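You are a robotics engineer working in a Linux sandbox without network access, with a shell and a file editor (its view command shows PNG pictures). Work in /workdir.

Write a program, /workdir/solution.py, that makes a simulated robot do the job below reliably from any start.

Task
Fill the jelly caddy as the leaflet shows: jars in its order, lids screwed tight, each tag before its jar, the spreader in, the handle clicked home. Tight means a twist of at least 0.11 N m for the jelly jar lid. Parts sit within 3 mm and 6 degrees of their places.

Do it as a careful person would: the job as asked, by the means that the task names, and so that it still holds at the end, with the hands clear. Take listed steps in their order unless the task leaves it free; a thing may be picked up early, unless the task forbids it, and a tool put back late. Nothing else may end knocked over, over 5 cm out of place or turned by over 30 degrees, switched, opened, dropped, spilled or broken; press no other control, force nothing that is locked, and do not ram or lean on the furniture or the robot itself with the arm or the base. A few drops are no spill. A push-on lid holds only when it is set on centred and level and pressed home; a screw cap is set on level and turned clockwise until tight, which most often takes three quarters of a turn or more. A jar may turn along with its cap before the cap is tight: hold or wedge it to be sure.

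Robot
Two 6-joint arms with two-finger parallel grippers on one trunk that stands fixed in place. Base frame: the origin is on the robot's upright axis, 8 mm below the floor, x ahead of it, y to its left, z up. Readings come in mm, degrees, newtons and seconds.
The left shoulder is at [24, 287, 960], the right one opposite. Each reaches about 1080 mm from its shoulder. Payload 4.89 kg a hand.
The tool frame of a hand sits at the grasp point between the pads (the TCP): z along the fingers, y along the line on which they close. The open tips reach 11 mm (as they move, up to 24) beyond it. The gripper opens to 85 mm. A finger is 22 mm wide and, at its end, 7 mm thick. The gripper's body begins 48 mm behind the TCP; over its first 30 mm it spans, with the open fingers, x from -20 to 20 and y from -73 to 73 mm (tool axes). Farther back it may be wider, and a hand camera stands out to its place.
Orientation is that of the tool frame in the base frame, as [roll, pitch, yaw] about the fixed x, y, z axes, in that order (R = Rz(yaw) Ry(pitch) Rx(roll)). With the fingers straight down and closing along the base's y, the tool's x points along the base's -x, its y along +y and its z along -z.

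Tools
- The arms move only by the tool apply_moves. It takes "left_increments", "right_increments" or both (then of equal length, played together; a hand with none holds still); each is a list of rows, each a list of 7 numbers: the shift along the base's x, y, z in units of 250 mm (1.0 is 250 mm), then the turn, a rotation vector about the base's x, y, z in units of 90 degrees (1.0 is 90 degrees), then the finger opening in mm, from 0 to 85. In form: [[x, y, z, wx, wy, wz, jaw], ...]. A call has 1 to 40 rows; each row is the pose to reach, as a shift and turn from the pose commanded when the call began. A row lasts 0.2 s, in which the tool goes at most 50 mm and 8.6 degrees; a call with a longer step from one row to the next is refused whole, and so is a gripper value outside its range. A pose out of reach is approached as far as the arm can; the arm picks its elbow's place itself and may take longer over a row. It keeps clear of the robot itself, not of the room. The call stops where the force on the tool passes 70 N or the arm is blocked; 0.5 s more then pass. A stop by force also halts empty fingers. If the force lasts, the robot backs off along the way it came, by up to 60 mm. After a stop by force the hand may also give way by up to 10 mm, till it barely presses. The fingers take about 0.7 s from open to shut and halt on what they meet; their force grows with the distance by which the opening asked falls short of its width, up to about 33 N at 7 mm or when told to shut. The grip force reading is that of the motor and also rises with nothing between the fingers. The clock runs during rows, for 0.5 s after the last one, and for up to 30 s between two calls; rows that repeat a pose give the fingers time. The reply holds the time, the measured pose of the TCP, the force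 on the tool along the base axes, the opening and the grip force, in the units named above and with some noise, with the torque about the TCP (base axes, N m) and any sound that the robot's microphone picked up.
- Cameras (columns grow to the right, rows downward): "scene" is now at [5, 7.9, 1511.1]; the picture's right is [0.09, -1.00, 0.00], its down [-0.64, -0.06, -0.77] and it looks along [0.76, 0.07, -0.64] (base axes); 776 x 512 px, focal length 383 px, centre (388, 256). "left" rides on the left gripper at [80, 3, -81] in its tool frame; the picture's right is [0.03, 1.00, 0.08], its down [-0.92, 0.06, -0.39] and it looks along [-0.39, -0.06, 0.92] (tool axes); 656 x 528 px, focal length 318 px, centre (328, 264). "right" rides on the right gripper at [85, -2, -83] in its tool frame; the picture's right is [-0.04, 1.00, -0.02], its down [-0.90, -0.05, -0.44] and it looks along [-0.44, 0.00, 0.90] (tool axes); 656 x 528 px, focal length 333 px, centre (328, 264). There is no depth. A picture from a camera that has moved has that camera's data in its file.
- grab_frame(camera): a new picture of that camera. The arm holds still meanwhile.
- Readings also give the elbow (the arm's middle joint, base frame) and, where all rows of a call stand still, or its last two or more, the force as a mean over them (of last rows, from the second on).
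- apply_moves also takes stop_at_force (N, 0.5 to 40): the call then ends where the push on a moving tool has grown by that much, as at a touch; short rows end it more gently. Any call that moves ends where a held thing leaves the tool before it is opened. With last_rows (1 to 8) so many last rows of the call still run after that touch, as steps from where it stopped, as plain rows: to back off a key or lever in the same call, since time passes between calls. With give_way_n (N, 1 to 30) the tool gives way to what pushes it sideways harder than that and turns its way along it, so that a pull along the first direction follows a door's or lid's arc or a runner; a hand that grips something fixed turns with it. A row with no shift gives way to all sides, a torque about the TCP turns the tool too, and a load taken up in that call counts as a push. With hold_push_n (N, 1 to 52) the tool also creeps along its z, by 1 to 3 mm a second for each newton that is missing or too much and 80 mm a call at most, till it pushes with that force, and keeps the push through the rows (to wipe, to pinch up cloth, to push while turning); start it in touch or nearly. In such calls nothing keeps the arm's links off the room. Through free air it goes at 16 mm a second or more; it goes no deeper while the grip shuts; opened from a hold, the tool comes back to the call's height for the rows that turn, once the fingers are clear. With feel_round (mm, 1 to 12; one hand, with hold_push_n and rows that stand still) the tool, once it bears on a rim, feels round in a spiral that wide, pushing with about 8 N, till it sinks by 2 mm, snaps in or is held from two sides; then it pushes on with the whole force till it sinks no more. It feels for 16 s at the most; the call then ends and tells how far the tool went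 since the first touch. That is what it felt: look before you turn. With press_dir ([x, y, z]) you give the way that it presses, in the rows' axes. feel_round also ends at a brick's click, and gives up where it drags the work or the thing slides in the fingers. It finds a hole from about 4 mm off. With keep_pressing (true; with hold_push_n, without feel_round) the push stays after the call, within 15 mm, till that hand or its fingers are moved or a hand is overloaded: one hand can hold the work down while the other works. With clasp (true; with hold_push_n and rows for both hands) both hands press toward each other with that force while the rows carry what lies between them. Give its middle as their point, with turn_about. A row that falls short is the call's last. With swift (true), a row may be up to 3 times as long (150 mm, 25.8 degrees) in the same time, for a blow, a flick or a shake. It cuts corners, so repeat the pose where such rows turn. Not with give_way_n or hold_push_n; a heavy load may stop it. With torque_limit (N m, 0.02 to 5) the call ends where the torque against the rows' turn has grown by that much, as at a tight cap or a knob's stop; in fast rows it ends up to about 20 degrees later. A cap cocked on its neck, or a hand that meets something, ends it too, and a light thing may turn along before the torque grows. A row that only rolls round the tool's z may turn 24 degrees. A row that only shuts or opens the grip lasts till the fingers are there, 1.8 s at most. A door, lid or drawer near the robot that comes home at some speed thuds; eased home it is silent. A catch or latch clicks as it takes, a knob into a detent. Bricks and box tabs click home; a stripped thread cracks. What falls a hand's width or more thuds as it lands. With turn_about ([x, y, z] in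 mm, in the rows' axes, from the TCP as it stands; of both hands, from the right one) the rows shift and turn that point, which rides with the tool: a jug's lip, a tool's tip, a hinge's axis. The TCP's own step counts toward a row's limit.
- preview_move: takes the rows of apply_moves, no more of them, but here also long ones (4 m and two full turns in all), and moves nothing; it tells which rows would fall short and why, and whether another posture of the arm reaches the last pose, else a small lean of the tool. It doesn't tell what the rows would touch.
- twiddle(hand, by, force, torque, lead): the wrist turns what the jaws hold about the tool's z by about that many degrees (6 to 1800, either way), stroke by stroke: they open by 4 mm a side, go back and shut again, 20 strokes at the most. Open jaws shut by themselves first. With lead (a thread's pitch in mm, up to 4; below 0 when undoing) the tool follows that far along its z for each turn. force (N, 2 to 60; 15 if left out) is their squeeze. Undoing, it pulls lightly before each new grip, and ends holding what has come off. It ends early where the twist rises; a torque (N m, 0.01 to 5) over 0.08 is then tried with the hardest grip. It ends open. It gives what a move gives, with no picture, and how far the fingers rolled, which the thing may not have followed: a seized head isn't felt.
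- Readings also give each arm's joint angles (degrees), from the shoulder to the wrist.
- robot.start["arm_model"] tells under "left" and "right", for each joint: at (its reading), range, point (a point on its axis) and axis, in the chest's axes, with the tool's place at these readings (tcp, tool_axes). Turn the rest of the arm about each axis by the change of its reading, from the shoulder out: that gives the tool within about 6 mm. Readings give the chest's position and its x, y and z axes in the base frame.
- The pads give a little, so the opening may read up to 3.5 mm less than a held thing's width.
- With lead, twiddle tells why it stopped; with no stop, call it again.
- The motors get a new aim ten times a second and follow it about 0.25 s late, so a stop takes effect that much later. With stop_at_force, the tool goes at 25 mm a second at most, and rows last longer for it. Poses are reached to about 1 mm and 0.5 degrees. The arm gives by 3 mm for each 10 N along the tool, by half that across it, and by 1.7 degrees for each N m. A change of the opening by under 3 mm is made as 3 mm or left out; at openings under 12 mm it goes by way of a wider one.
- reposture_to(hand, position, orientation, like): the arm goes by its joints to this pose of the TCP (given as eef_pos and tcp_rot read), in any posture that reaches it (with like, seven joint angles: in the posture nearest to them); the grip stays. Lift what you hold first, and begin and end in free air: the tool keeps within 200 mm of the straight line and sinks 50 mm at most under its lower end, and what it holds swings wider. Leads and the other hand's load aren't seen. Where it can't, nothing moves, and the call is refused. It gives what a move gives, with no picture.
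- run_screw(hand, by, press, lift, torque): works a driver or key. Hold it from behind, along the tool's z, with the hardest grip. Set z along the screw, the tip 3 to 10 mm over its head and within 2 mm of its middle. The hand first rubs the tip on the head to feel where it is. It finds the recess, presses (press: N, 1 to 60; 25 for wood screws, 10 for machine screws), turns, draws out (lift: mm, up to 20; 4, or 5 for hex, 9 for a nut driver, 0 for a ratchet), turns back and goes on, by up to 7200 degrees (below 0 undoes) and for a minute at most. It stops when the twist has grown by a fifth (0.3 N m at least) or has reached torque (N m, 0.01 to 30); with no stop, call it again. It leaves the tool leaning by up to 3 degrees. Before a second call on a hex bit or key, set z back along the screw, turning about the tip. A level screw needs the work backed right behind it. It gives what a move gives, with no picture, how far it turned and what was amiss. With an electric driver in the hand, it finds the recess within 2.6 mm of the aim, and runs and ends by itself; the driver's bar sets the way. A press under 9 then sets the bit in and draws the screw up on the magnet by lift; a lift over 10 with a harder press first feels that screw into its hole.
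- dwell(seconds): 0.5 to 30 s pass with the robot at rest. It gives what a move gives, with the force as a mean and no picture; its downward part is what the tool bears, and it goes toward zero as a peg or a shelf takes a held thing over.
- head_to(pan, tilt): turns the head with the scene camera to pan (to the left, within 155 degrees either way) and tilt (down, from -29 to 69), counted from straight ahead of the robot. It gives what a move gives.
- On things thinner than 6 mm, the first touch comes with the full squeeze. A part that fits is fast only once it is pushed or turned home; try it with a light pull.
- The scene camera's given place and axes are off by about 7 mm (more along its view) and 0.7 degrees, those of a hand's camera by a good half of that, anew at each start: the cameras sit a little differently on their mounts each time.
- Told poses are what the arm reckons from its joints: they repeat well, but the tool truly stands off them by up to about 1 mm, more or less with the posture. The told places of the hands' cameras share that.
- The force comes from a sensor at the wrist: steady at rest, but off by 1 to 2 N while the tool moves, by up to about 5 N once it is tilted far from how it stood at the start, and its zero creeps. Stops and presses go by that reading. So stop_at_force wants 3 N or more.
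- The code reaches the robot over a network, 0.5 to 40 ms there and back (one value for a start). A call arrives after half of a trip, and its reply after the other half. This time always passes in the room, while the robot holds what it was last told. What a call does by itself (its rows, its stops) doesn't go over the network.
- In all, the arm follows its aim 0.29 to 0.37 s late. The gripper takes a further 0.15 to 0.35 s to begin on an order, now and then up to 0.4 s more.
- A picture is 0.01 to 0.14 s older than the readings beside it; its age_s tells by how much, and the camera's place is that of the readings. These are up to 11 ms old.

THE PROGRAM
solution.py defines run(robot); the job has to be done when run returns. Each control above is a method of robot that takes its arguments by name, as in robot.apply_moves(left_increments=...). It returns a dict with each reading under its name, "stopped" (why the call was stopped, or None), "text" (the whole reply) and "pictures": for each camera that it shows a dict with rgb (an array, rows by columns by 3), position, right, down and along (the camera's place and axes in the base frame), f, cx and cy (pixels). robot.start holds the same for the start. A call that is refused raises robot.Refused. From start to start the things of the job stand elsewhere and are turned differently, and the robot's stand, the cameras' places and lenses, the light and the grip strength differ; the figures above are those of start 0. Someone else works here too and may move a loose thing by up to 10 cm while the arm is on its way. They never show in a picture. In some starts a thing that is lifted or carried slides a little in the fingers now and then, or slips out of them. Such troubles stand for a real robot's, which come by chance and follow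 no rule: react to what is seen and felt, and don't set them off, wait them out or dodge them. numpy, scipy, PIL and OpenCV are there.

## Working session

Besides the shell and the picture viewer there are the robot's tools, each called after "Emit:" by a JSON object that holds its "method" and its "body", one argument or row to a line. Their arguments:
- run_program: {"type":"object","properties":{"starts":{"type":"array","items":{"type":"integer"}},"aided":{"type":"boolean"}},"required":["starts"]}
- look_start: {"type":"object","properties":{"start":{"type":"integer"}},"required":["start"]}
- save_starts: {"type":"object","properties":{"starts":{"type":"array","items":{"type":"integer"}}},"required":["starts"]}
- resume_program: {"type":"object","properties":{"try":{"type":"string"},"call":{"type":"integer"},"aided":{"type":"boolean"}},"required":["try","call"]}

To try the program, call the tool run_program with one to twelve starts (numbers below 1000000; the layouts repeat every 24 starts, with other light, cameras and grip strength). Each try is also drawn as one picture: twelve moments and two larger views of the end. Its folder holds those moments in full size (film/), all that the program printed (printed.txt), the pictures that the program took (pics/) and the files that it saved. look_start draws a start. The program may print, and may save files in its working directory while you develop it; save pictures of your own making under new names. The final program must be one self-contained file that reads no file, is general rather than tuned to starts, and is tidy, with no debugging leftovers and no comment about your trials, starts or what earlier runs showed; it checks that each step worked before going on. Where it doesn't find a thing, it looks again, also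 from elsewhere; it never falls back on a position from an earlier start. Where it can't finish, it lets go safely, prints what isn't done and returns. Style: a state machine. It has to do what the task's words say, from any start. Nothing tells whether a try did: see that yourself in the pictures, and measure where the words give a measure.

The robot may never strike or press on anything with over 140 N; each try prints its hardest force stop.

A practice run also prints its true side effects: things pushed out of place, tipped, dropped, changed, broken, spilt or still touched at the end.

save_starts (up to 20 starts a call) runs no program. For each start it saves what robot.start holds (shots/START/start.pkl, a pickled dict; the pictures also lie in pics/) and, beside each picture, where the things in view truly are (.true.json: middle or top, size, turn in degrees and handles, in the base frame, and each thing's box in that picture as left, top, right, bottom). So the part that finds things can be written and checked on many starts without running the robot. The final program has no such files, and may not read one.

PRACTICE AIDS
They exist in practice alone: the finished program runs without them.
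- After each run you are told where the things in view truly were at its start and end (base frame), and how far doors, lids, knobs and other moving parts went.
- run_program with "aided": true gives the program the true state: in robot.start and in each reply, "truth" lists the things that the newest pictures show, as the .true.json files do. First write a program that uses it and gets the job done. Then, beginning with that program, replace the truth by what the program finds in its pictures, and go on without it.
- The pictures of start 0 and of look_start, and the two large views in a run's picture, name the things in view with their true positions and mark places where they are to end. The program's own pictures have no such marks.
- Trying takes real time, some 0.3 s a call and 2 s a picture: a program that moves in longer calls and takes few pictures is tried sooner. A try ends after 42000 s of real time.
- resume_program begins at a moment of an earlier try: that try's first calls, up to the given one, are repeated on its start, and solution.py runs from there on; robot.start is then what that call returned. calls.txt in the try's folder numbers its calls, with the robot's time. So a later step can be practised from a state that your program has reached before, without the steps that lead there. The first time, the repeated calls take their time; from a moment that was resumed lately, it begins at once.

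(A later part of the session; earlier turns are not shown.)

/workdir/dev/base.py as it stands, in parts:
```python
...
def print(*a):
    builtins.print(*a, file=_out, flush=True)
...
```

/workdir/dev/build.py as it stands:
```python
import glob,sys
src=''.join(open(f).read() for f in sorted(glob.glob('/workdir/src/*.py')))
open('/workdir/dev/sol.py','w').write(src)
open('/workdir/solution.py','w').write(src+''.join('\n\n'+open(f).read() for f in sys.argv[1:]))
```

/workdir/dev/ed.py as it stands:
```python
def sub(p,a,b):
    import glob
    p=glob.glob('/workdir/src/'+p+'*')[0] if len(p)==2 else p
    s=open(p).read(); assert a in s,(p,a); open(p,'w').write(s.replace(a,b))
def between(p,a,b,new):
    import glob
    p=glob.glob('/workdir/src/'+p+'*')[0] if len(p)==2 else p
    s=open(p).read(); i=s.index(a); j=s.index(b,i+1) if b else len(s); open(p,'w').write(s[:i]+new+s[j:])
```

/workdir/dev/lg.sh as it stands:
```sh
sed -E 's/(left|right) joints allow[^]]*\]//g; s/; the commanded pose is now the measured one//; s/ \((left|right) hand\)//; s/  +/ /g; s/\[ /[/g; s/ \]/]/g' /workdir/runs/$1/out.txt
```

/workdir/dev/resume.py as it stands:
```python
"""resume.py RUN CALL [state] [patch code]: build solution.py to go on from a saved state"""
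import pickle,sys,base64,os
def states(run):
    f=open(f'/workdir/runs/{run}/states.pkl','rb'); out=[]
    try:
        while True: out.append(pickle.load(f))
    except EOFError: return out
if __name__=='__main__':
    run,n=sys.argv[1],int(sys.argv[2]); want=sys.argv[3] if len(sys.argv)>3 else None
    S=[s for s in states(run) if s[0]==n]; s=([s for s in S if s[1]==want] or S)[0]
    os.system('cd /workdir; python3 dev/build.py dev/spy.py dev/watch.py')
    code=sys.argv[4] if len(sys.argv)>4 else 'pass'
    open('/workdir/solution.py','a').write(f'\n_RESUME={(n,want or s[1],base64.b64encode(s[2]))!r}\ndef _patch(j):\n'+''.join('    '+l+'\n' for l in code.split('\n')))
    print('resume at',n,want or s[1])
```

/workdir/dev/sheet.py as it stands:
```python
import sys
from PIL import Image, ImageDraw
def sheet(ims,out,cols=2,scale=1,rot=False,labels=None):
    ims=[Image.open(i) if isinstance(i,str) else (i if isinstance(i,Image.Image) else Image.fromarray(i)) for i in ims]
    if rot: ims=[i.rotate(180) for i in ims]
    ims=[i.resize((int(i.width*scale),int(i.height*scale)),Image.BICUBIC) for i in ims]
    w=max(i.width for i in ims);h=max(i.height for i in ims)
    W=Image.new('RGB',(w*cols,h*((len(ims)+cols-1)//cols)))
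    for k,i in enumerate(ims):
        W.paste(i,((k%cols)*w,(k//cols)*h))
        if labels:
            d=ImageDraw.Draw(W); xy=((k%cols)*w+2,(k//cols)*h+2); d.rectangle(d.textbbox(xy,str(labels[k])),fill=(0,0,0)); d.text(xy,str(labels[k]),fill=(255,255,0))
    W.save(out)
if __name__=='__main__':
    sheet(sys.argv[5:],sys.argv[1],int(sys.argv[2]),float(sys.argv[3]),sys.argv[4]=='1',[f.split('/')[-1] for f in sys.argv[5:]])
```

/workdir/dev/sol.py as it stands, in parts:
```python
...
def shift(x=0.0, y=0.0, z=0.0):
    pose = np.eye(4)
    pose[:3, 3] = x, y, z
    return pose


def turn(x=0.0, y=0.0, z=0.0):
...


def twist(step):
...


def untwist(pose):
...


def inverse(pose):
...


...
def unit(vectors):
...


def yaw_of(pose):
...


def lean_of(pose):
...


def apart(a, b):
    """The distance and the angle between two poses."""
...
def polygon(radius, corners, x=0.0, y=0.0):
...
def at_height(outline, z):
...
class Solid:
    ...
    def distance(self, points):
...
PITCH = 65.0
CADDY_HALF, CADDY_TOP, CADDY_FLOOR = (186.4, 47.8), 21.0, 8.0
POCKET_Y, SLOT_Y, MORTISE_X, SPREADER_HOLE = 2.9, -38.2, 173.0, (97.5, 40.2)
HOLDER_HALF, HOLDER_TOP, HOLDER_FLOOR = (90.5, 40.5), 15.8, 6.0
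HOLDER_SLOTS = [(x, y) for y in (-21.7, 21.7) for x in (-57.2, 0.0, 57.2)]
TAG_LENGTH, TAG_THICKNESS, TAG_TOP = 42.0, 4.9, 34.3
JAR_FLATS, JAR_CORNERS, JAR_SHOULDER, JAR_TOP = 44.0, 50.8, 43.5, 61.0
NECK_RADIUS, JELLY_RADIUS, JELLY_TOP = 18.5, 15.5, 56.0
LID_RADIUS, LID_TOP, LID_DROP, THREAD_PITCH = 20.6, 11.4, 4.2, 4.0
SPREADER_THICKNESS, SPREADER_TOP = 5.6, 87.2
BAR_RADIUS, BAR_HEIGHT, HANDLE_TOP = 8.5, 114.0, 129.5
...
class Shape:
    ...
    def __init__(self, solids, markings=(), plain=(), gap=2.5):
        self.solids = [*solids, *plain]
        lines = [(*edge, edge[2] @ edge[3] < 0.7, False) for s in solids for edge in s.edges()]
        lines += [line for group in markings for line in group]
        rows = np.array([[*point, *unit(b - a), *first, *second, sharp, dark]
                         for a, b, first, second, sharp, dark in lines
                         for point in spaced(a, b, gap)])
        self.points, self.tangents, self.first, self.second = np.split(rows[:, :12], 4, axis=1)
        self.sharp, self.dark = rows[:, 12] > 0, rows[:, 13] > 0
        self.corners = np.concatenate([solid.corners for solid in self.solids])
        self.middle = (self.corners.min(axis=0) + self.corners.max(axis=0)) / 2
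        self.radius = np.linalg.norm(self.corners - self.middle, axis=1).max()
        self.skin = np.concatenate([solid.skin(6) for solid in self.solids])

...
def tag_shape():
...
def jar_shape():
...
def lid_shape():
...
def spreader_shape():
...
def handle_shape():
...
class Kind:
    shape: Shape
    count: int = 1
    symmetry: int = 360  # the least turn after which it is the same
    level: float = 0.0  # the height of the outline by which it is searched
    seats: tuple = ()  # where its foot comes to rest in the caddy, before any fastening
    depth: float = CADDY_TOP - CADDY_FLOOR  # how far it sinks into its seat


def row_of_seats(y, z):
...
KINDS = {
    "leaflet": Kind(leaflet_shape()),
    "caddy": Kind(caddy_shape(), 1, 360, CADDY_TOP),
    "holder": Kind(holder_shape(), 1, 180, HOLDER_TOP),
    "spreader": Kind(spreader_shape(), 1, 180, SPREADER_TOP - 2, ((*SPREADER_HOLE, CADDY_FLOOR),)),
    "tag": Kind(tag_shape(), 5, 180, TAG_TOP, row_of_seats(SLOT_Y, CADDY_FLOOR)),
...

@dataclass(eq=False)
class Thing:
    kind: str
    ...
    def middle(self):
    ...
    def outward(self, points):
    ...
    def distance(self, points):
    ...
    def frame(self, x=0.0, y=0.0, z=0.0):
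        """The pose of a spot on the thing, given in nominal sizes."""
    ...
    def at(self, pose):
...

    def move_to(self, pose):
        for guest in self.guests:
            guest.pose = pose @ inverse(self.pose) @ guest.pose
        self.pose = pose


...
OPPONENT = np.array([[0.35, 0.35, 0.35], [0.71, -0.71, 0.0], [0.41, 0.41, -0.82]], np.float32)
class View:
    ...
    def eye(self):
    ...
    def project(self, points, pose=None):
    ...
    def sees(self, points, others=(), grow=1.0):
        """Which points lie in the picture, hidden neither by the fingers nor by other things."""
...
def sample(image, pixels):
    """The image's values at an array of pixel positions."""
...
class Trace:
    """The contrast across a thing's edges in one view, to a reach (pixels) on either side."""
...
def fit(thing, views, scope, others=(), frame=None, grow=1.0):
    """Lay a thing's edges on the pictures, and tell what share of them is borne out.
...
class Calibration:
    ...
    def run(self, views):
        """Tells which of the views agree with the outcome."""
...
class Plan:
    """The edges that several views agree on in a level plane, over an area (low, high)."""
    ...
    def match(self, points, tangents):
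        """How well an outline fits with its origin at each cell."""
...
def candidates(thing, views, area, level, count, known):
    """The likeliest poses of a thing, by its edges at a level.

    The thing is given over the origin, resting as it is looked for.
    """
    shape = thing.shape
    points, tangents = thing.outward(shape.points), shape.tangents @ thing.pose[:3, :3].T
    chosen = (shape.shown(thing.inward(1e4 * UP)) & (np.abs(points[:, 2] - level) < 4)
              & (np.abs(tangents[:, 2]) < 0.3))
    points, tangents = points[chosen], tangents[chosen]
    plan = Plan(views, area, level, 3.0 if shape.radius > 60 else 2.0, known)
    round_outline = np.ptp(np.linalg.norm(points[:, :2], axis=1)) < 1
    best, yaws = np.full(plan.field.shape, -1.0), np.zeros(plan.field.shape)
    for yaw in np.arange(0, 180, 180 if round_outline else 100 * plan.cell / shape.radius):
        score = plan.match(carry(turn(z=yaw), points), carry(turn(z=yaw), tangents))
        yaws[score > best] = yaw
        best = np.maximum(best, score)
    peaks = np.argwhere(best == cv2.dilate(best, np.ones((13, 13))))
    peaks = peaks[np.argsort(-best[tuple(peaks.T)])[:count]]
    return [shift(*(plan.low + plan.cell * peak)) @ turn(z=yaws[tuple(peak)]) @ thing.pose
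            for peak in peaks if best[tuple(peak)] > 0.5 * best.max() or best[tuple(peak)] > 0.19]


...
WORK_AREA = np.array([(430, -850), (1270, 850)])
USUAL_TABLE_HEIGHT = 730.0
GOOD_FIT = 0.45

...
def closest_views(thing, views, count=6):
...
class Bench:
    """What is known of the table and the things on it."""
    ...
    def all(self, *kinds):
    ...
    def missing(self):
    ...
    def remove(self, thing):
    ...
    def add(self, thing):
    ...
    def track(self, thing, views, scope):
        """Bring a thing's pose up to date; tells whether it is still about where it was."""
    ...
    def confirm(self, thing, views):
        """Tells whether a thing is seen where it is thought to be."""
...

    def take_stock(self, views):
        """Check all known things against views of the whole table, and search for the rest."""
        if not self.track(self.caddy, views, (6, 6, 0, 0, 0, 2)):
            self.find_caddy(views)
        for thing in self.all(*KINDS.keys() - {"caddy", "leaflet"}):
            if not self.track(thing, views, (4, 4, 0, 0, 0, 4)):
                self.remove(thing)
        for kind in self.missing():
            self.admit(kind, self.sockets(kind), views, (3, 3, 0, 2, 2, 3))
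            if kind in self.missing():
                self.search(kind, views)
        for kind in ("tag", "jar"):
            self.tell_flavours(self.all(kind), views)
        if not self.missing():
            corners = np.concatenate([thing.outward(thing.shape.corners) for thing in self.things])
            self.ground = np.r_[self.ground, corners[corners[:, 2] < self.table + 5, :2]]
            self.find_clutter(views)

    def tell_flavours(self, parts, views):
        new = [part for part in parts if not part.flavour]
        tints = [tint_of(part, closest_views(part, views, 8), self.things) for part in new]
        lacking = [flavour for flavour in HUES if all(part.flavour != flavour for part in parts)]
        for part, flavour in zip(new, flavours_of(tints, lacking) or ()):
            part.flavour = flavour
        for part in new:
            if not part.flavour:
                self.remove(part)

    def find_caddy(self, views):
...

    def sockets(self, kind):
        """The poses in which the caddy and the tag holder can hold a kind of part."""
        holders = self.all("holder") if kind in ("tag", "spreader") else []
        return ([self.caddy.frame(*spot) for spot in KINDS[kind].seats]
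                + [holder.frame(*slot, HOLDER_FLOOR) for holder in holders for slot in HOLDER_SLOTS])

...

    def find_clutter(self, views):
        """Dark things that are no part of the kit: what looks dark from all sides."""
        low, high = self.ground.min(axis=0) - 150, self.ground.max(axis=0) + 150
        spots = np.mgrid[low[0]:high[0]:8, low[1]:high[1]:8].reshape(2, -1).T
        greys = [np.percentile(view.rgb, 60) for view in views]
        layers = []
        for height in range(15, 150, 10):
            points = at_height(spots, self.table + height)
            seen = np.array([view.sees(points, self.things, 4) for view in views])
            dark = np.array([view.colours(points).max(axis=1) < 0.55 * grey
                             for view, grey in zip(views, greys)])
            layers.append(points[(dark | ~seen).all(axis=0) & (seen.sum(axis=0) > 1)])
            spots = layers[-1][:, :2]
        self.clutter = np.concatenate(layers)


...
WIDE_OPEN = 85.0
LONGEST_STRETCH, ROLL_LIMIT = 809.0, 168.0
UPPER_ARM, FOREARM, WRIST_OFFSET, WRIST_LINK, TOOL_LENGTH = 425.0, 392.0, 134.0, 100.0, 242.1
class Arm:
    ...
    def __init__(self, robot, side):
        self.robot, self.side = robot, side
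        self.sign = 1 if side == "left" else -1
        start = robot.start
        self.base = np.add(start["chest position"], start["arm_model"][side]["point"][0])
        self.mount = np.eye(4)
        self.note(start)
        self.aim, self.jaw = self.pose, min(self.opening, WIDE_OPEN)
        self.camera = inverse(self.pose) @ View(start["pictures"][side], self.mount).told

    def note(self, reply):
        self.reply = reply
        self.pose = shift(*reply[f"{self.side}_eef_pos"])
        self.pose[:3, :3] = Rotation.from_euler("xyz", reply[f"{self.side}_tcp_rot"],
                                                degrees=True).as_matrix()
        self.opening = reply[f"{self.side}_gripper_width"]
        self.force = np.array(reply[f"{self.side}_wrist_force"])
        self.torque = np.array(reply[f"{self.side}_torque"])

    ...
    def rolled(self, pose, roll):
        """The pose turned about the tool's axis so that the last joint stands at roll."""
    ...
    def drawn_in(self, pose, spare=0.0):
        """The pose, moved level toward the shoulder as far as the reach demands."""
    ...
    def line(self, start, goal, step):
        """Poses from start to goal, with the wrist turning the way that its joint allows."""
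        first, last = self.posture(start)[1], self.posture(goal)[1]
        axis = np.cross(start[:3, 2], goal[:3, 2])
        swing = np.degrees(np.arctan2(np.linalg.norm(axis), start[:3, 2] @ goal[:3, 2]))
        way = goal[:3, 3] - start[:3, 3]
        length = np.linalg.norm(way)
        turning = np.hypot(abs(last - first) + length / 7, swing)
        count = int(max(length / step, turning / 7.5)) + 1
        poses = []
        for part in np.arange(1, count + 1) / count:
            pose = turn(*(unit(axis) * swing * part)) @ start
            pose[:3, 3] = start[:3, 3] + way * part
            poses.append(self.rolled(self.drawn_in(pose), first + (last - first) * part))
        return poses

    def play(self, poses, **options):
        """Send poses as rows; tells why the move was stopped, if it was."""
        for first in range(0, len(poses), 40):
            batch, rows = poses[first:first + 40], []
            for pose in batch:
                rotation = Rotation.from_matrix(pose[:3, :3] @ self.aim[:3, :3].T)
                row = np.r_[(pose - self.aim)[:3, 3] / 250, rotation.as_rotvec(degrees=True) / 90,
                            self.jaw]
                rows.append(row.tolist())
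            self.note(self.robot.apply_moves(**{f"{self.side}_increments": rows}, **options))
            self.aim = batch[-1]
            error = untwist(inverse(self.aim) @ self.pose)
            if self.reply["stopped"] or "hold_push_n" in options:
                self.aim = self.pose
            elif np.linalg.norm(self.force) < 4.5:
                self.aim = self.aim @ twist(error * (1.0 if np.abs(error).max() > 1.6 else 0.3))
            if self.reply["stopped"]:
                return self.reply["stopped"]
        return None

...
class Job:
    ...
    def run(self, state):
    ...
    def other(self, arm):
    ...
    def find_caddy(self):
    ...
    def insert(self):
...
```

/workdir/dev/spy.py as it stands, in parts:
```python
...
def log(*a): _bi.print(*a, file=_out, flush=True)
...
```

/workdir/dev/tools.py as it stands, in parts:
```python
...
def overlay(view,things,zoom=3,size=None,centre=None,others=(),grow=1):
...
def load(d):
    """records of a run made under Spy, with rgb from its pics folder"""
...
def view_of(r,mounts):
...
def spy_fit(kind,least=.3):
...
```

```bash
cd /workdir && bash dev/lg.sh 011_start4 | awk '/^== 379/{c=1} /^== 513/{c=0} c' | grep -v -E 'fit the caddy| l \[' | sed 's/stopped in row/STOP/; s/: the force on.*/F/; s/: the torque grew.*/T/' | cut -c1-110 | awk 'NR>10 && NR<95' | grep -v -E '^ (ALIGN|INSERT)' | awk '/STOP|fit|SCREW|TIGHT/ || NR>24'
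```

```text
 fit the lid n=2 0.72 [-0.96 -0.02 0.57 0.74 1.9 0.]
 395 r [766.2 -74.4 825.7] r-6 w43.1 F [-0.1 -0.2 0.8] T [0.02 -0.01 -0.01] STOP 7F
 fit the lid n=2 0.73 [0.12 0.25 -0.02 1.09 2.23 -0.01]
 403 r [764.7 -74.3 826.] r-6 w43.1 F [-0.2 -0.1 0.5] T [0.02 -0.02 0.01] STOP 5F
 fit the lid n=2 0.74 [-0.34 0.14 0.2 0.41 0.45 -0.01]
 411 r [765.5 -74.1 825.7] r-6 w43.1 F [0.2 0. 0.4] T [0. 0.04 -0.01] STOP 5F
 fit the lid n=2 0.70 [-0.08 0.28 0.22 0.72 1.95 -0.01]
 419 r [765.5 -74.9 825.7] r-6 w43.1 F [0.4 -0.6 1.2] T [0.1 0.09 0.01] STOP 5F
 420 r [765.2 -74.9 835.] r-6 w43.1 F [0.4 0. -0.3] T [0.02 0.04 -0.01] 
 fit the lid n=2 0.72 [0.03 -0.3 -0.15 0.73 1.91 -0.02]
 424 r [762.6 -75.1 833.2] r-6 w43.1 F [1.1 0.4 -0.6] T [-0.04 0.14 -0.01] 
 425 r [762.5 -74.8 828.7] r-6 w43.1 F [0.4 -0.5 0.3] T [0.08 0.05 0.02] 
 426 r [762.7 -75.9 826.7] r-6 w43.1 F [-0.1 0.2 0.6] T [-0.01 0.01 0.] 
 427 r [762.5 -75.2 820.8] r-6 w43.1 F [0.3 -0.4 1.] T [0.04 0.03 -0.01] STOP 11F
 SCREW @427 t=995
 428 r [762.6 -76.4 821.] r6 w43.1 F [0.3 0.3 0.7] T [-0.1 0.11 -0.02] STOP 3T
 TIGHTEN @428 t=996
 429 r [762.7 -76.7 821.1] r9 w43.1 F [0. -0.9 0.1] T [-0.13 0.01 0.01] 
 430 r [763.1 -76.9 821.1] r11 w43.1 F [1.9 -1.7 -0.2] T [-0.05 0.05 0.01] 
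 431 r [762.9 -76.6 821.] r14 w43.1 F [-0.1 -2.7 2.2] T [-0.32 0.02 -0.01] 
 432 r [762.6 -77.1 821.] r16 w43.1 F [0.3 -3.3 2.4] T [-0.43 0.1 0.] 
 433 r [762.8 -77.1 821.1] r19 w43.1 F [-0.6 -4.5 2.1] T [-0.59 0.05 0.] 
 434 r [762.6 -77.3 821.2] r21 w43.1 F [-0.2 -5.4 2.8] T [-0.63 0.13 0.] 
 435 r [762.6 -77.2 821.2] r24 w43.1 F [0. -5.9 2.3] T [-0.55 0.15 0.01] 
 436 r [762.4 -77.4 821.3] r26 w43.1 F [-0.5 -5.7 2.7] T [-0.61 0.1 0.] 
 437 r [762.3 -77.6 821.4] r29 w43.1 F [-0.3 -5.5 3.] T [-0.61 0.16 -0.01] 
 438 r [762.6 -77.9 821.5] r32 w43.1 F [-0.1 -5.3 3.8] T [-0.6 0.19 0.01] 
 439 r [762.3 -77.4 821.6] r34 w43.1 F [0.1 -5.3 2.6] T [-0.62 0.16 0.] 
 440 r [762.1 -77.6 821.7] r37 w43.1 F [-1.1 -6.2 2.4] T [-0.51 0.18 0.02] 
 441 r [762. -77.7 821.7] r39 w43.1 F [-0.2 -5.2 2.8] T [-0.5 0.28 0.02] 
 442 r [762.3 -77.9 821.7] r41 w43.1 F [-1.6 -5.8 3.4] T [-0.42 0.33 0.03] 
 443 r [762.2 -78. 821.8] r44 w43.1 F [-1.6 -6.1 3.1] T [-0.5 0.39 0.03] 
 444 r [762.3 -77.1 821.6] r47 w43.1 F [-1.4 -6.4 4.9] T [-0.56 0.44 0.01] 
 445 r [762.2 -77.3 821.7] r49 w43.1 F [-1.4 -5.8 4.2] T [-0.54 0.47 0.04] 
 446 r [762.2 -77.3 821.6] r51 w43.1 F [-2.3 -5. 5.3] T [-0.63 0.4 0.02] 
 447 r [762. -77.3 821.7] r54 w43.1 F [-1.8 -5.4 4.5] T [-0.47 0.42 -0.02] 
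 448 r [761.8 -77.1 821.7] r57 w43.1 F [-1.7 -5.5 4.2] T [-0.49 0.42 0.02] 
 SCREW @448 t=1016
 449 r [762.5 -73.9 820.5] r168 w43.1 F [-2.3 1.2 3.6] T [0.11 0.17 0.05] 
 450 r [762.4 -73.8 820.5] r168 w51.1 F [-0.2 -0.1 0.1] T [0.03 -0.03 0.] 
 451 r [763.1 -75.1 819.4] r-168 w51.1 F [0.5 1. 0.4] T [-0.06 0.07 -0.02] 
 452 r [763.2 -74.4 820.3] r-168 w43.1 F [0.4 3.3 1.6] T [0.22 0.04 0.04] 
 453 r [763. -76.2 821.4] r-133 w43.1 F [1.8 1.4 0.2] T [0. -0.04 -0.03] STOP 6T
 TIGHTEN @453 t=1031
 454 r [762.9 -76.4 821.4] r-131 w43.1 F [0.8 0.2 0.] T [-0.01 0.1 0.03] 
 455 r [762.7 -76.5 821.5] r-129 w43.1 F [0.1 -0.7 -0.3] T [0. 0.09 0.03] 
 456 r [762.5 -76.6 821.6] r-126 w43.1 F [0.3 0.1 -0.1] T [-0.11 0.15 0.01] 
 457 r [762.6 -76.6 821.6] r-123 w43.1 F [0.6 -0.8 2.7] T [-0.14 0.38 0.04] 
 458 r [763.1 -76.3 821.6] r-121 w43.1 F [-2.6 -2.9 2.5] T [-0.28 0.46 0.02] 
 459 r [762.8 -76.6 821.8] r-118 w43.1 F [-3.4 -2.9 3.1] T [-0.28 0.39 0.03] 
 460 r [762.9 -76.6 821.8] r-116 w43.1 F [-4.1 -3. 2.8] T [-0.37 0.32 0.03] 
 461 r [762.9 -76.6 821.8] r-113 w43.1 F [-3.4 -2.9 3.] T [-0.36 0.4 0.02] 
 462 r [762.9 -76.6 821.8] r-111 w42.8 F [-3.5 -3.6 2.9] T [-0.28 0.4 0.05] 
 463 r [762.9 -76.5 821.8] r-108 w42.8 F [-3.3 -3.2 3.3] T [-0.29 0.43 0.04] 
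 464 r [762.8 -76.5 821.8] r-106 w42.8 F [-3.5 -2.8 2.8] T [-0.34 0.41 0.05] 
 465 r [762.7 -76.5 821.8] r-103 w42.8 F [-2.6 -3.8 2.4] T [-0.23 0.51 0.06] 
 466 r [762.7 -76.4 821.8] r-101 w42.8 F [-3.1 -2.5 2.7] T [-0.33 0.42 0.03] 
```

```bash
cd /workdir && ls runs/011_start4 | grep -E 'f0(3[89]|4)' | tr '\n' ' '; python3 dev/sheet.py v/a.png 2 0.9 0 runs/011_start4/f039[19]_align_lid.jpg runs/011_start4/f0415_align_lid.jpg runs/011_start4/f0423_align_lid.jpg
```

```text
f0382_approach_lid.jpg f0391_align_lid.jpg f0399_align_lid.jpg f0407_align_lid.jpg f0415_align_lid.jpg f0423_align_lid.jpg f0484_let_go_lid.jpg 
```

View /workdir/v/a.png

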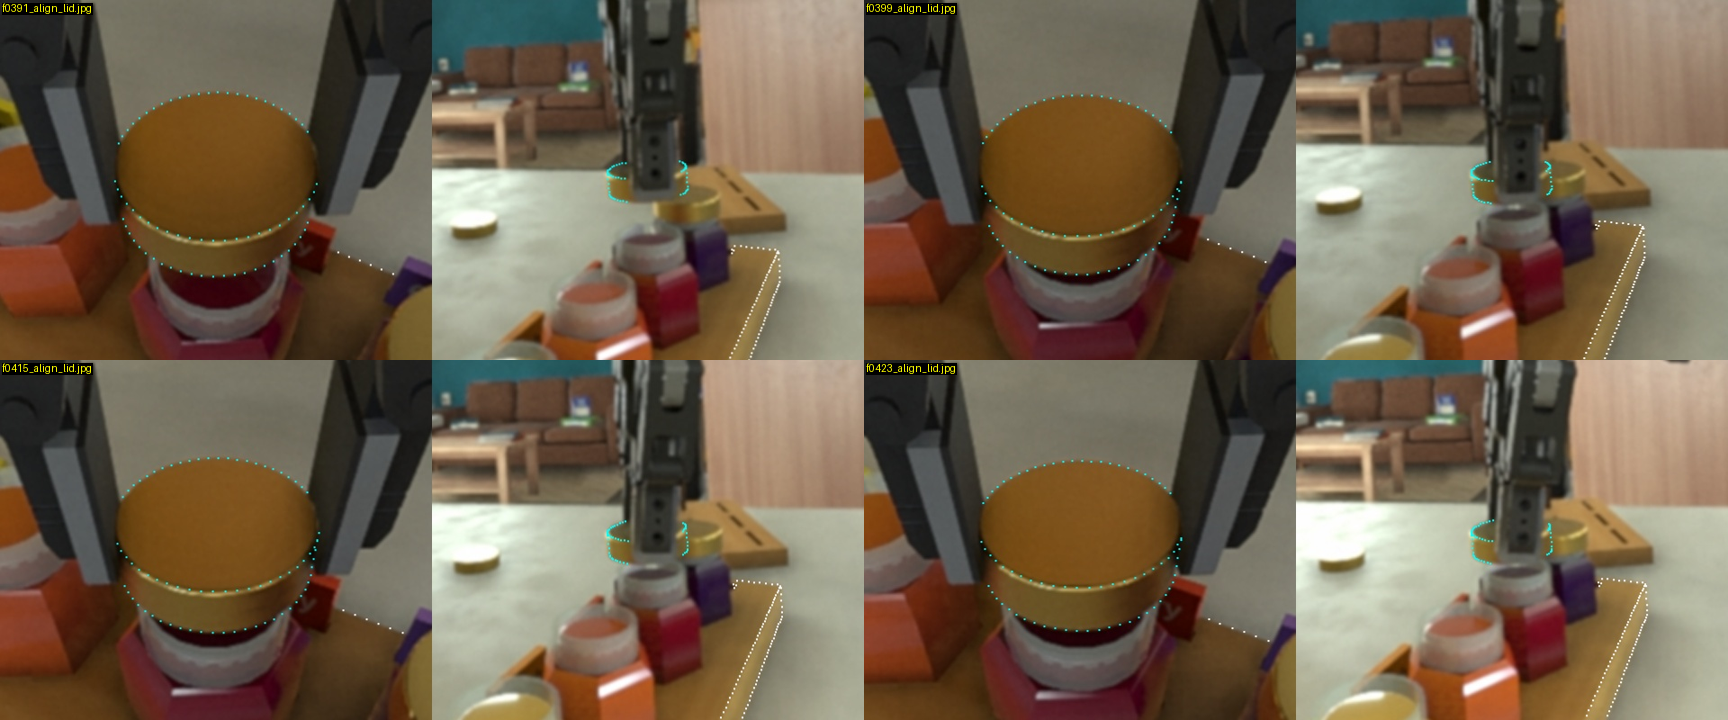

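```bash
cd /workdir && cat >> dev/tools.py <<'EOF'
import zlib
from resume import states
def job_at(run,n,name=None):
    """the job as saved at (or first after) call n, and a function for its views"""
    s=[s for s in states(run) if s[0]>=n and name in(None,s[1])][0]; J=pickle.loads(zlib.decompress(s[2])); J.n=s[0]
    st,R=load(run); M=dict({a.side:a.mount for a in J.arms},scene=np.eye(4))
    return J,lambda lo,hi,tags=None:[view_of(r,M) for r in R if lo<=r['n']<=hi and (not tags or r['tag'] in tags)]
EOF
cat > /tmp/x.py <<'EOF'
from tools import *
print([s[:2] for s in states('011_start24')][:8])
for n in [s[0] for s in states('011_start24') if s[1]=='calibrate']:
    J,views=job_at('011_start24',n,'calibrate'); V=views(n,n+28,['calibrate']); c=J.caddy; print(c.pose[:3,3],yaw_of(c.pose),len(V))
    for pose in [c.frame(PITCH * k) @ turn(z=yaw) for k, yaw in product((-1, 0, 1), (0, 180))]:
        g=c.at(pose); print('  ',round(fit(g,V[:1],(30,30,35,0,0,4)),2),g.pose[:3,3],round(yaw_of(g.pose)),round(fit(g,V[:1],(8,8,12,.7,.7,1)),2),g.pose[:3,3])
ims=[overlay(V[0],[c],1)]
for run in('011_start3','011_start7'):
    J,views=job_at(run,0,'survey'); V=views(J.n,J.n+27,['survey']); spy_fit('jar',.35) if run[-1]=='3' else 0
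    J.bench.take_stock(V); print(run,J.bench.missing())
    ims.append(overlay(V[8],J.bench.things,1))
sheet(ims,'v/a.png',3,.9)
EOF
PYTHONPATH=dev python3 /tmp/x.py | awk '!s[$0]++'
```

```text
Traceback (most recent call last):
  File "/tmp/x.py", line 1, in <module>
    from tools import *
  File "/workdir/dev/tools.py", line 3, in <module>
    from sol import *
  File "/workdir/dev/sol.py", line 10, in <module>
    import cv2
ModuleNotFoundError: No module named 'cv2'
```

View /workdir/v/a.png

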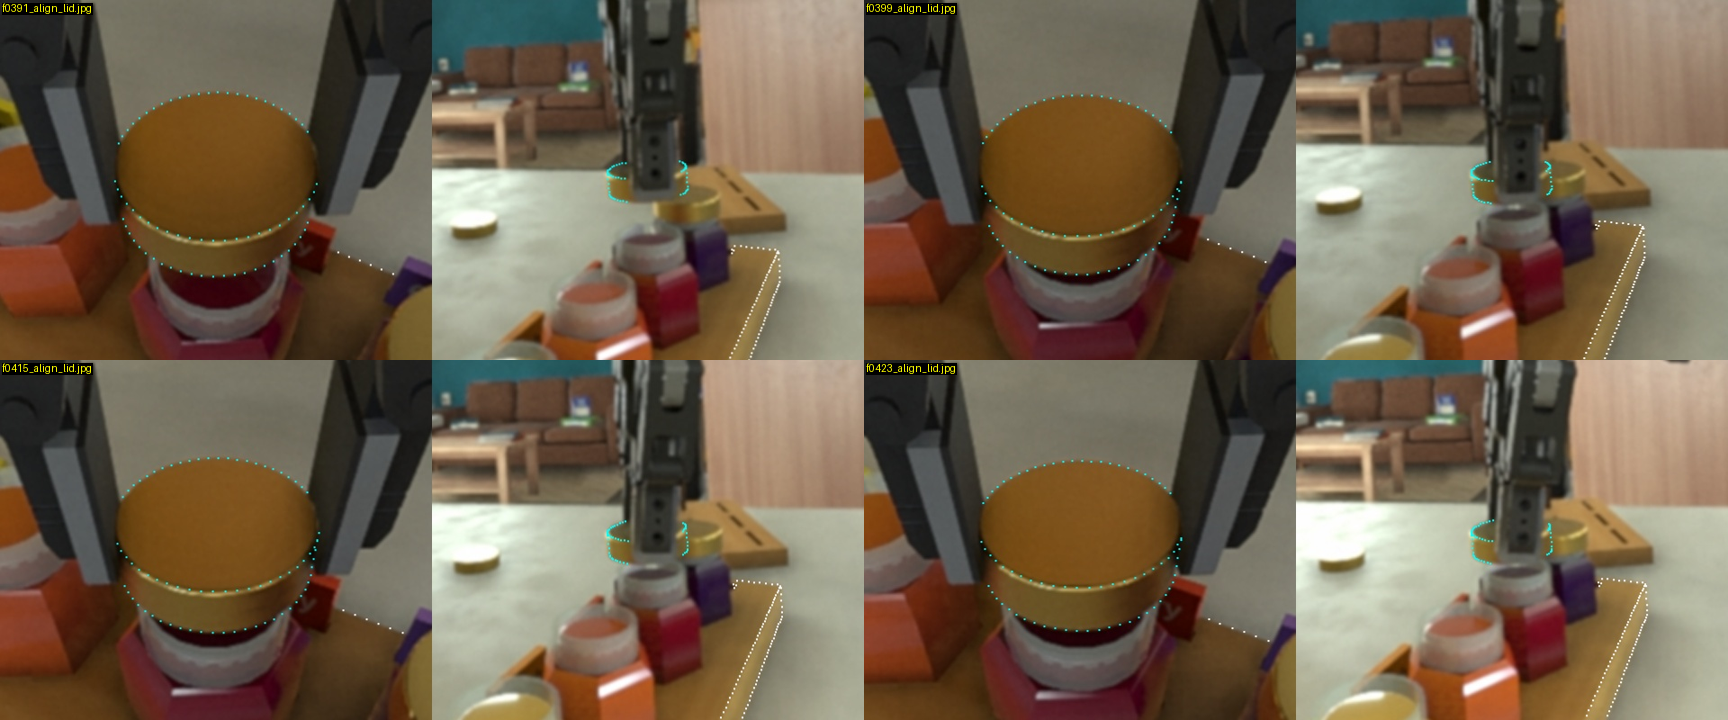

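```bash
cd /workdir && cp /tmp/x.py dev/x.py && python3 dev/x.py | awk '!s[$0]++'
```

```text
[(0, 'find_caddy'), (4, 'calibrate'), (29, 'recover'), (29, 'find_caddy'), (32, 'calibrate'), (57, 'read_leaflet'), (63, 'survey'), (88, 'choose')]
[851.63  13.2  716.81] 89.09446490322192 12
   0.38 [825.98 -60.71 724.78] 89 0.38 [826.03 -60.79 725.26]
   0.21 [819.78 -45.04 688.97] -91 0.25 [819.09 -45.51 695.1 ]
   0.48 [826.11   4.19 728.77] 89 0.48 [826.02   4.21 728.79]
   0.26 [820.77  31.07 693.81] -91 0.3 [820.79  29.84 703.14]
   0.38 [829.14  76.11 708.89] 89 0.38 [829.11  71.41 708.87]
   0.31 [822.2   78.81 702.06] -91 0.46 [821.46  69.35 716.5 ]
[849.72  15.75 718.11] 89.16517194558082 12
   0.38 [826.17 -61.08 724.9 ] 89 0.38 [826.46 -61.2  724.56]
   0.31 [819.1  -53.38 708.13] -91 0.46 [818.87 -60.93 716.57]
   0.47 [826.26   3.76 728.92] 89 0.47 [826.17   3.8  728.93]
   0.5 [820.36   3.95 716.33] -91 0.91 [820.47   3.99 729.11]
   0.42 [829.05  70.45 724.24] 89 0.46 [829.21  70.82 724.74]
   0.75 [821.78  68.9  729.15] -91 0.75 [821.89  68.99 728.95]
   jar [712. 208. 750.] 0 0.7
   jar [848. 112. 750.] 0 0.66
   jar [712. 108. 750.] 0 0.75
   jar [918. 279. 750.] 0 0.68
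    tint [712. 108. 750.] 164.0 0.66
    tint [712. 208. 750.] 214.0 0.86
    tint [918. 279. 750.] 286.0 0.44
    tint [848. 112. 750.] 187.0 0.77
011_start3 ['jar']
   jar [797. 327. 753.] 0 0.67
   jar [759. 180. 753.] 0 0.66
   jar [696.  16. 753.] 0 0.67
   jar [961. 156. 753.] 0 0.65
    tint [797. 327. 753.] 191.0 0.7
    tint [696.  16. 753.] 287.0 0.38
    tint [759. 180. 753.] 218.0 0.84
    tint [961. 156. 753.] 162.0 0.61
011_start7 ['jar']
```

```bash
cd /workdir && cat > dev/x.py <<'EOF'
from tools import *
ims=[]
for run,xy in(('011_start3',(1030,146)),('011_start7',(1104,187))):
    J,views=job_at(run,0,'survey'); V=views(J.n,J.n+27,['survey']); B=J.bench
    t=Thing('jar',shift(*xy,B.table),B.scale); vs=closest_views(t,V); print(fit(t,vs,(3,3,0,0,0,30),B.things),sum(v.sees(t.middle[None])[0] for v in V))
    ims+=[overlay(v,[t],2.5,90) for v in vs]
    P=Plan(V,WORK_AREA,B.table+58*B.scale,2.0,B.things); c=polygon(JELLY_RADIUS,40); sc=P.match(c,unit(c[:,::-1]*[-1,1])); k=((xy-P.low)/2).astype(int)
    peaks=np.sort(sc[sc==cv2.dilate(sc,np.ones((13,13)))])[::-1]
    print(sc[k[0]-4:k[0]+5,k[1]-4:k[1]+5].max(),peaks[:14])
sheet(ims,'v/a.png',6)
EOF
python3 dev/x.py
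```

```text
0.7057583123756819 3
0.210637 [0.57 0.53 0.5  0.39 0.33 0.33 0.31 0.3  0.3  0.29 0.21 0.19 0.18 0.17]
0.6812047762157201 3
0.2050116 [0.67 0.67 0.5  0.47 0.35 0.29 0.27 0.25 0.24 0.23 0.23 0.21 0.17 0.17]
```

View /workdir/v/a.png

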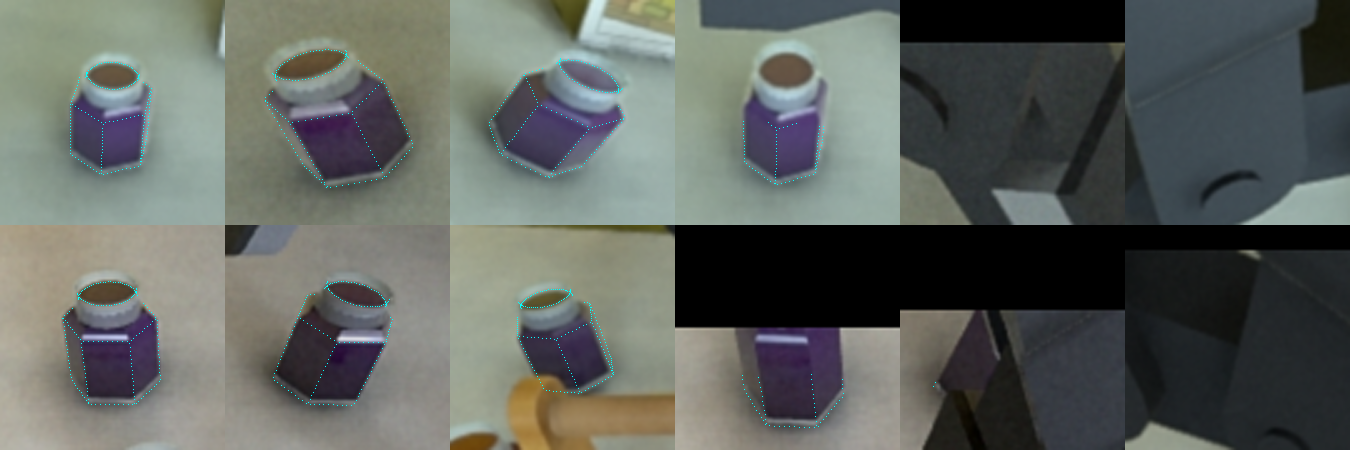

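```bash
cd /workdir && cat > /tmp/e.py <<'EOF'
import sys; sys.path.insert(0,'dev')
from ed import *
# ---- parts
sub('20','''    depth: float = CADDY_TOP - CADDY_FLOOR  # how far it sinks into its seat
''','''    depth: float = CADDY_TOP - CADDY_FLOOR  # how far it sinks into its seat
    rests: tuple = ((0, 0),)  # the turns about x and y in which it can be left on the table
''')
between('20','    "spreader": Kind(','@dataclass(eq=False)\nclass Thing','''    "spreader": Kind(spreader_shape(), 1, 180, SPREADER_TOP - 2, ((*SPREADER_HOLE, CADDY_FLOOR),),
                     rests=((90, 0),)),
    "tag": Kind(tag_shape(), 5, 180, TAG_TOP, row_of_seats(SLOT_Y, CADDY_FLOOR),
                rests=((0, 0), (90, 0), (0, 90))),
    "handle": Kind(handle_shape(), 1, 180, BAR_HEIGHT, ((0, 0, CADDY_FLOOR),)),
    "jar": Kind(jar_shape(), 5, 60, JELLY_TOP + 2, row_of_seats(POCKET_Y, CADDY_FLOOR),
                rests=((0, 0), (0, 90))),
    "lid": Kind(lid_shape(), 5, 20, LID_TOP - 1,
                row_of_seats(POCKET_Y, CADDY_FLOOR + JAR_TOP - LID_DROP), LID_DROP,
                rests=((0, 0), (0, 90))),
}


''')
sub('20','''    def move_to(self, pose):''','''    def resting(self, attitude, height):
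        """The pose in which the thing lies at a height over the origin, turned as given."""
        turned = self.at(attitude)
        foot = turned.outward(self.shape.corners)[:, 2].min()
        return shift(*-turned.middle[:2], height - foot) @ attitude

    def alike(self, pose):
        """All poses in which the thing is the same as in one."""
        return [pose @ turn(z=yaw) for yaw in range(0, 360, KINDS[self.kind].symmetry)]

    def move_to(self, pose):''')
# ---- arm
sub('50','''        self.mount = np.eye(4)
''','''        self.mount = np.eye(4)
        self.heard = set()
''')
sub('50','''        self.reply = reply
''','''        self.reply = reply
        self.heard.update(sound for sound in ("snap", "click") if sound in reply["text"])
''')
between('50','        poses = []\n        for part in np.arange(1, count','    def play','''        poses = [start]
        for part in np.arange(1, count + 1) / count:
            pose = turn(*(unit(axis) * swing * part)) @ start
            pose[:3, 3] = start[:3, 3] + way * part
            pose = self.rolled(self.drawn_in(pose), first + (last - first) * part)
            rows = int(np.max(np.divide(apart(poses[-1], pose), LONGEST_ROW))) + 1
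            leg = untwist(inverse(poses[-1]) @ pose)
            poses += [poses[-1] @ twist(leg * row / rows) for row in range(1, rows + 1)]
        return poses[1:]

''')
sub('50','LONGEST_STRETCH, ROLL_LIMIT','LONGEST_ROW = 48.0, 8.3\nLONGEST_STRETCH, ROLL_LIMIT')
between('50','            self.aim = batch[-1]','    def move','''            self.aim = self.commanded(batch[-1], options.get("hold_push_n", 0))
            if self.reply["stopped"]:
                return self.reply["stopped"]
        return None

    def commanded(self, asked, push):
        """The pose from which the next rows count."""
        error = untwist(inverse(asked) @ self.pose)
        if push and not self.reply["stopped"]:
            return shift(z=-push / STIFFNESS) @ self.pose
        if self.reply["stopped"] or np.abs(error).max() > 4:
            return self.pose
        if np.linalg.norm(self.force) > 6:
            return asked
        return asked @ twist(error * (1.0 if np.abs(error).max() > 1.6 else 0.3))

''')
sub('50','LONGEST_ROW = 48.0, 8.3\n','LONGEST_ROW = 48.0, 8.3\nSTIFFNESS = 2.0  # newtons for each mm that the arm gives\n')
# ---- search
sub('40','''            for peak in peaks if best[tuple(peak)] > 0.5 * best.max() or best[tuple(peak)] > 0.19]
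''','''            for peak in peaks if best[tuple(peak)] > min(0.5 * best.max(), 0.14)]


def stray_edges(view, known):
    """A picture's edges as doubled directions, without those of the known things."""
    down, right = np.gradient(np.log(view.rgb + 25) @ OPPONENT.T, axis=(0, 1))
    doubled = ((right + 1j * down) ** 2).sum(axis=2)
    free = np.ones(doubled.shape, np.uint8)
    for thing in known:
        trace = Trace(thing, view, 1, known)
        dashes = trace.pixels[:, None] + trace.across[:, None, ::-1] * [[3, -3], [-3, 3]]
        cv2.polylines(free, list(np.rint(dashes).astype(np.int32)), False, 0, 3)
    doubled *= free / (np.abs(doubled) + 0.04 ** 2)
    return np.dstack([doubled.real, doubled.imag]).astype(np.float32)


def busy_spots(points, edges, known, count):
    """Those of some points round which stray edges show from all sides."""
    levels = []
    for view, image in edges.items():
        amount = cv2.GaussianBlur(np.linalg.norm(image, axis=2), (0, 0), 9)
        levels.append(np.where(view.sees(points, known, 5), sample(amount, view.project(points)), -1))
    seen = np.array(levels) >= 0
    merit = (np.log(np.abs(levels) + 0.01) * seen).sum(axis=0) - 5
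    merit /= seen.sum(axis=0) + 1
    for _ in range(count):
        spot = points[merit.argmax()]
        merit[np.linalg.norm(points - spot, axis=1) < 35] = -np.inf
        yield spot


def tumbled_poses(thing, spot, edges, table):
    """The poses about a spot, in any attitude, that lay a thing best on the stray edges."""
    shape, dice = thing.shape, np.random.default_rng(0)
    chosen = dice.choice(np.flatnonzero(shape.sharp), 70, replace=False)
    local = (shape.points[chosen] - shape.middle) * thing.scale
    turns = Rotation.from_quat(dice.normal(size=(12000, 4)))
    places = spot + dice.normal(0, shape.radius / 3.5, (len(turns), 3))
    for blur, keep in ((4, 400), (4, 300), (3, 200), (3, 100), (2, 60), (1.5, 30), (1, 30)):
        axes = turns.as_matrix().transpose(0, 2, 1)
        offsets = local @ axes
        places[:, 2] = np.maximum(places[:, 2], table - offsets[..., 2].min(axis=1))
        points, scores = offsets + places[:, None], 0
        for view, image in edges.items():
            sight = axes @ unit(view.eye - spot)
            shown = np.maximum(sight @ shape.first[chosen].T, sight @ shape.second[chosen].T) > 0
            flat = view.project(spot + np.eye(3)) - view.project(spot)
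            along = ((axes @ flat @ [1, 1j]) @ shape.tangents[chosen].T) ** 2
            found = sample(cv2.GaussianBlur(image, (0, 0), blur), view.project(points)) @ [1, -1j]
            match = -(found * along).real / (np.abs(along) + 0.05)
            scores += (shown * np.tanh(match * blur)).sum(axis=1) / (shown.sum(axis=1) + 5)
        elite = np.argsort(-scores)[:keep]
        poses = [twist(np.r_[places[k], turns[k].as_rotvec(degrees=True)]) for k in elite[::8]]
        elite = np.repeat(elite, 4000 // keep)
        noise = dice.normal(0, 0.7 * blur, (len(elite), 6)) * dice.uniform(0, 1.4, (len(elite), 1))
        places = places[elite] + noise[:, :3]
        turns = turns[elite] * Rotation.from_rotvec(noise[:, 3:] / shape.gyration)
    return [pose @ shift(*(-shape.middle * thing.scale)) for pose in poses]
''')
sub('20','''        self.skin = np.conc''','''        spread = self.points.var(axis=0)
        self.gyration = np.sqrt(spread.sum() - spread)
        self.skin = np.conc''')
# ---- bench
between('45','    def take_stock','    def tell_flavours','''    def take_stock(self, views):
        """Check all known things against views of the whole table, and search for the rest."""
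        if not self.track(self.caddy, views, (6, 6, 0, 0, 0, 2)):
            self.find_caddy(views)
        for thing in self.all(*KINDS.keys() - {"caddy", "leaflet"}):
            if not (self.confirm(thing, views) if thing in self.caddy.guests
                    else self.track(thing, views, (4, 4, 0, 0, 0, 4))):
                self.remove(thing)
        for kind in self.missing():
            self.admit(self.in_sockets(kind, views) + self.on_table(kind, views)
                       + self.fallen(kind, views), views)
        for kind in ("tag", "jar"):
            self.tell_flavours(self.all(kind), views)
        if not self.missing():
            corners = np.concatenate([thing.outward(thing.shape.corners) for thing in self.things])
            self.ground = np.r_[self.ground, corners[corners[:, 2] < self.table + 5, :2]]
            self.find_clutter(views)

''')
between('45','    def sockets','    def find_clutter','''    def support(self, guess, views, scope):
        return fit(guess, closest_views(guess, views), scope, self.things,
                   guess.frame(*guess.shape.middle))

    def guesses(self, kind, poses, views, scope):
        """Things fitted from some poses, each with how well the views bear it out."""
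        things = [Thing(kind, pose, self.scale) for pose in poses]
        return [(self.support(thing, views, scope), thing) for thing in things]

    def in_sockets(self, kind, views):
        holders = self.all("holder") if kind in ("tag", "spreader") else []
        slots = [holder.frame(*slot, HOLDER_FLOOR) for holder in holders for slot in HOLDER_SLOTS]
        seats = [self.caddy.frame(*spot) for spot in KINDS[kind].seats]
        return (self.guesses(kind, slots, views, (3, 3, 0, 2, 2, 3))
                + self.guesses(kind, seats, views, (1, 1, 4 * (kind == "lid"), 0, 0, 1)))

    def on_table(self, kind, views):
        sought = Thing(kind, shift(z=self.table), self.scale)
        level = self.table + KINDS[kind].level * self.scale
        poses = candidates(sought, views, WORK_AREA, level, 2 * KINDS[kind].count + 5, self.things)
        scope = {"handle": (50, 6, 0, 0, 0, 2), "jar": (5, 5, 0, 0, 0, 30)}
        return self.guesses(kind, poses, views, scope.get(kind, (6, 6, 0, 0, 0, 4)))

    def fallen(self, kind, views):
        if not len(self.ground) or not KINDS[kind].seats:
            return []
        edges = {view: stray_edges(view, self.things) for view in views}
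        points = np.concatenate([at_height(self.grid(80), self.table + z) for z in range(3, 95, 10)])
        guesses = []
        for spot in busy_spots(points, edges, self.things, 8):
            sought = Thing(kind, shift(*spot), self.scale)
            near = {view: edges[view] for view in closest_views(sought, views)}
            poses = tumbled_poses(sought, spot, near, self.table)
            guesses += self.guesses(kind, poses, views, (3, 3, 3, 8, 8, 8))
            if max(support for support, _ in guesses) > SURE_FIT:
                break
        return guesses

    def admit(self, guesses, views):
        """Take in the best guesses of a kind of part, as far as any is missing."""
        for support, guess in sorted(guesses, key=lambda pair: -pair[0]):
            if (guess.kind in self.missing() and support > 0.75 * GOOD_FIT
                    and all(other.distance(guess.middle[None])[0] > 0 for other in self.things)
                    and self.support(guess, views, (1, 1, 0, 0, 0, 1)) > GOOD_FIT):
                self.add(guess)

    def grid(self, margin):
        """Spots all over the part of the table that is in use."""
        low, high = self.ground.min(axis=0) - margin, self.ground.max(axis=0) + margin
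        return np.mgrid[low[0]:high[0]:8, low[1]:high[1]:8].reshape(2, -1).T

''')
between('45','        low, high = self.ground.min(axis=0) - 150','        greys','        spots = self.grid(150)\n')
sub('45','GOOD_FIT = 0.45','GOOD_FIT, SURE_FIT = 0.45, 0.68')
EOF
python3 /tmp/e.py && python3 dev/build.py && cat > dev/t17.py <<'EOF'
"""t17 RUN:CALL ... replay surveys"""
from tools import *
import time
ims=[]; a0=Bench.admit; b0=sol.busy_spots
def admit(self,g,views):
    n=list(self.things); a0(self,g,views); new=[t for t in self.things if t not in n]; g=sorted(g,key=lambda p:-p[0])
    print('  ',g[0][1].kind,[f'{s:.2f}' for s,t in g if t in new],'| others',[f'{s:.2f}@{t.middle.round()}' for s,t in g if all(np.linalg.norm(t.middle-x.middle)>8 for x in new)][:2])
    if len(self.ground):
        for t in new or [g[0][1]]: print('     ->',t.middle.round(),round(lean_of(t.pose))); ims.extend(overlay(v,[t],2,110 if t.kind!='handle' else 400) for v in closest_views(t,views,3))
def busy(*a):
    for s in b0(*a): print('     spot',s.round()); yield s
Bench.admit=admit; sol.busy_spots=busy
for a in sys.argv[1:]:
    run,n=a.split(':'); J,views=job_at(run,int(n),'survey'); end=[s[0] for s in states(run) if s[0]>J.n][0]; V=views(J.n,end,['survey']); t0=time.time()
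    print(run,J.n,len(V)); J.bench.take_stock(V); print('   missing',J.bench.missing(),f'{time.time()-t0:.0f}s')
if ims: sheet([cv2.resize(i,(220,220)) for i in ims],'v/a.png',6)
EOF
python3 dev/t17.py 011_start32:68 011_start1:71 011_start2:484 011_start2:231 011_start10:350 011_start24:200
```

```text
011_start32 69 12
     spot [1083.   47.  799.]
   tag ['0.73'] | others ['0.53@[794.  90. 743.]', '0.50@[799.  28. 743.]']
     -> [1098.   30.  806.] 91
   missing ['tag'] 13s
011_start1 72 12
     spot [1087. -111.  791.]
   tag ['0.69'] | others ['0.38@[614. 122. 736.]', '0.37@[633. -14. 736.]']
     -> [1097.  -98.  769.] 121
   missing ['tag'] 12s
011_start2 485 12
     spot [ 729. -235.  743.]
   spreader [] | others ['0.90@[ 762. -254.  727.]', '0.89@[ 763. -254.  727.]']
     -> [ 762. -254.  727.] 93
   missing ['spreader'] 12s
011_start2 232 12
     spot [809. -11. 763.]
     spot [ 745. -299.  743.]
     spot [793. 125. 753.]
     spot [785.  29. 793.]
     spot [777. 165. 773.]
     spot [ 793. -339.  743.]
     spot [1041.  101.  813.]
     spot [769. 197. 813.]
   jar ['0.65'] | others ['0.44@[827. -11. 752.]', '0.42@[798. 195. 768.]']
     -> [826. -10. 763.] 10
   missing [] 31s
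011_start10 351 12
     spot [987.  63. 774.]
     spot [963.  87. 794.]
     spot [987. 103. 774.]
     spot [971. 191. 764.]
     spot [555.  39. 724.]
   lid ['0.76'] | others ['0.75@[ 571. -469.  726.]', '0.65@[995.  64. 771.]']
     -> [539.  37. 725.] 174
   missing [] 20s
011_start24 219 12
     spot [ 813. -170.  757.]
     spot [ 829. -146.  737.]
     spot [797. 286. 737.]
   tag ['0.85'] | others ['0.48@[786. 135. 759.]', '0.47@[775. -60. 751.]']
     -> [783. 277. 736.] 91
   missing [] 18s
```

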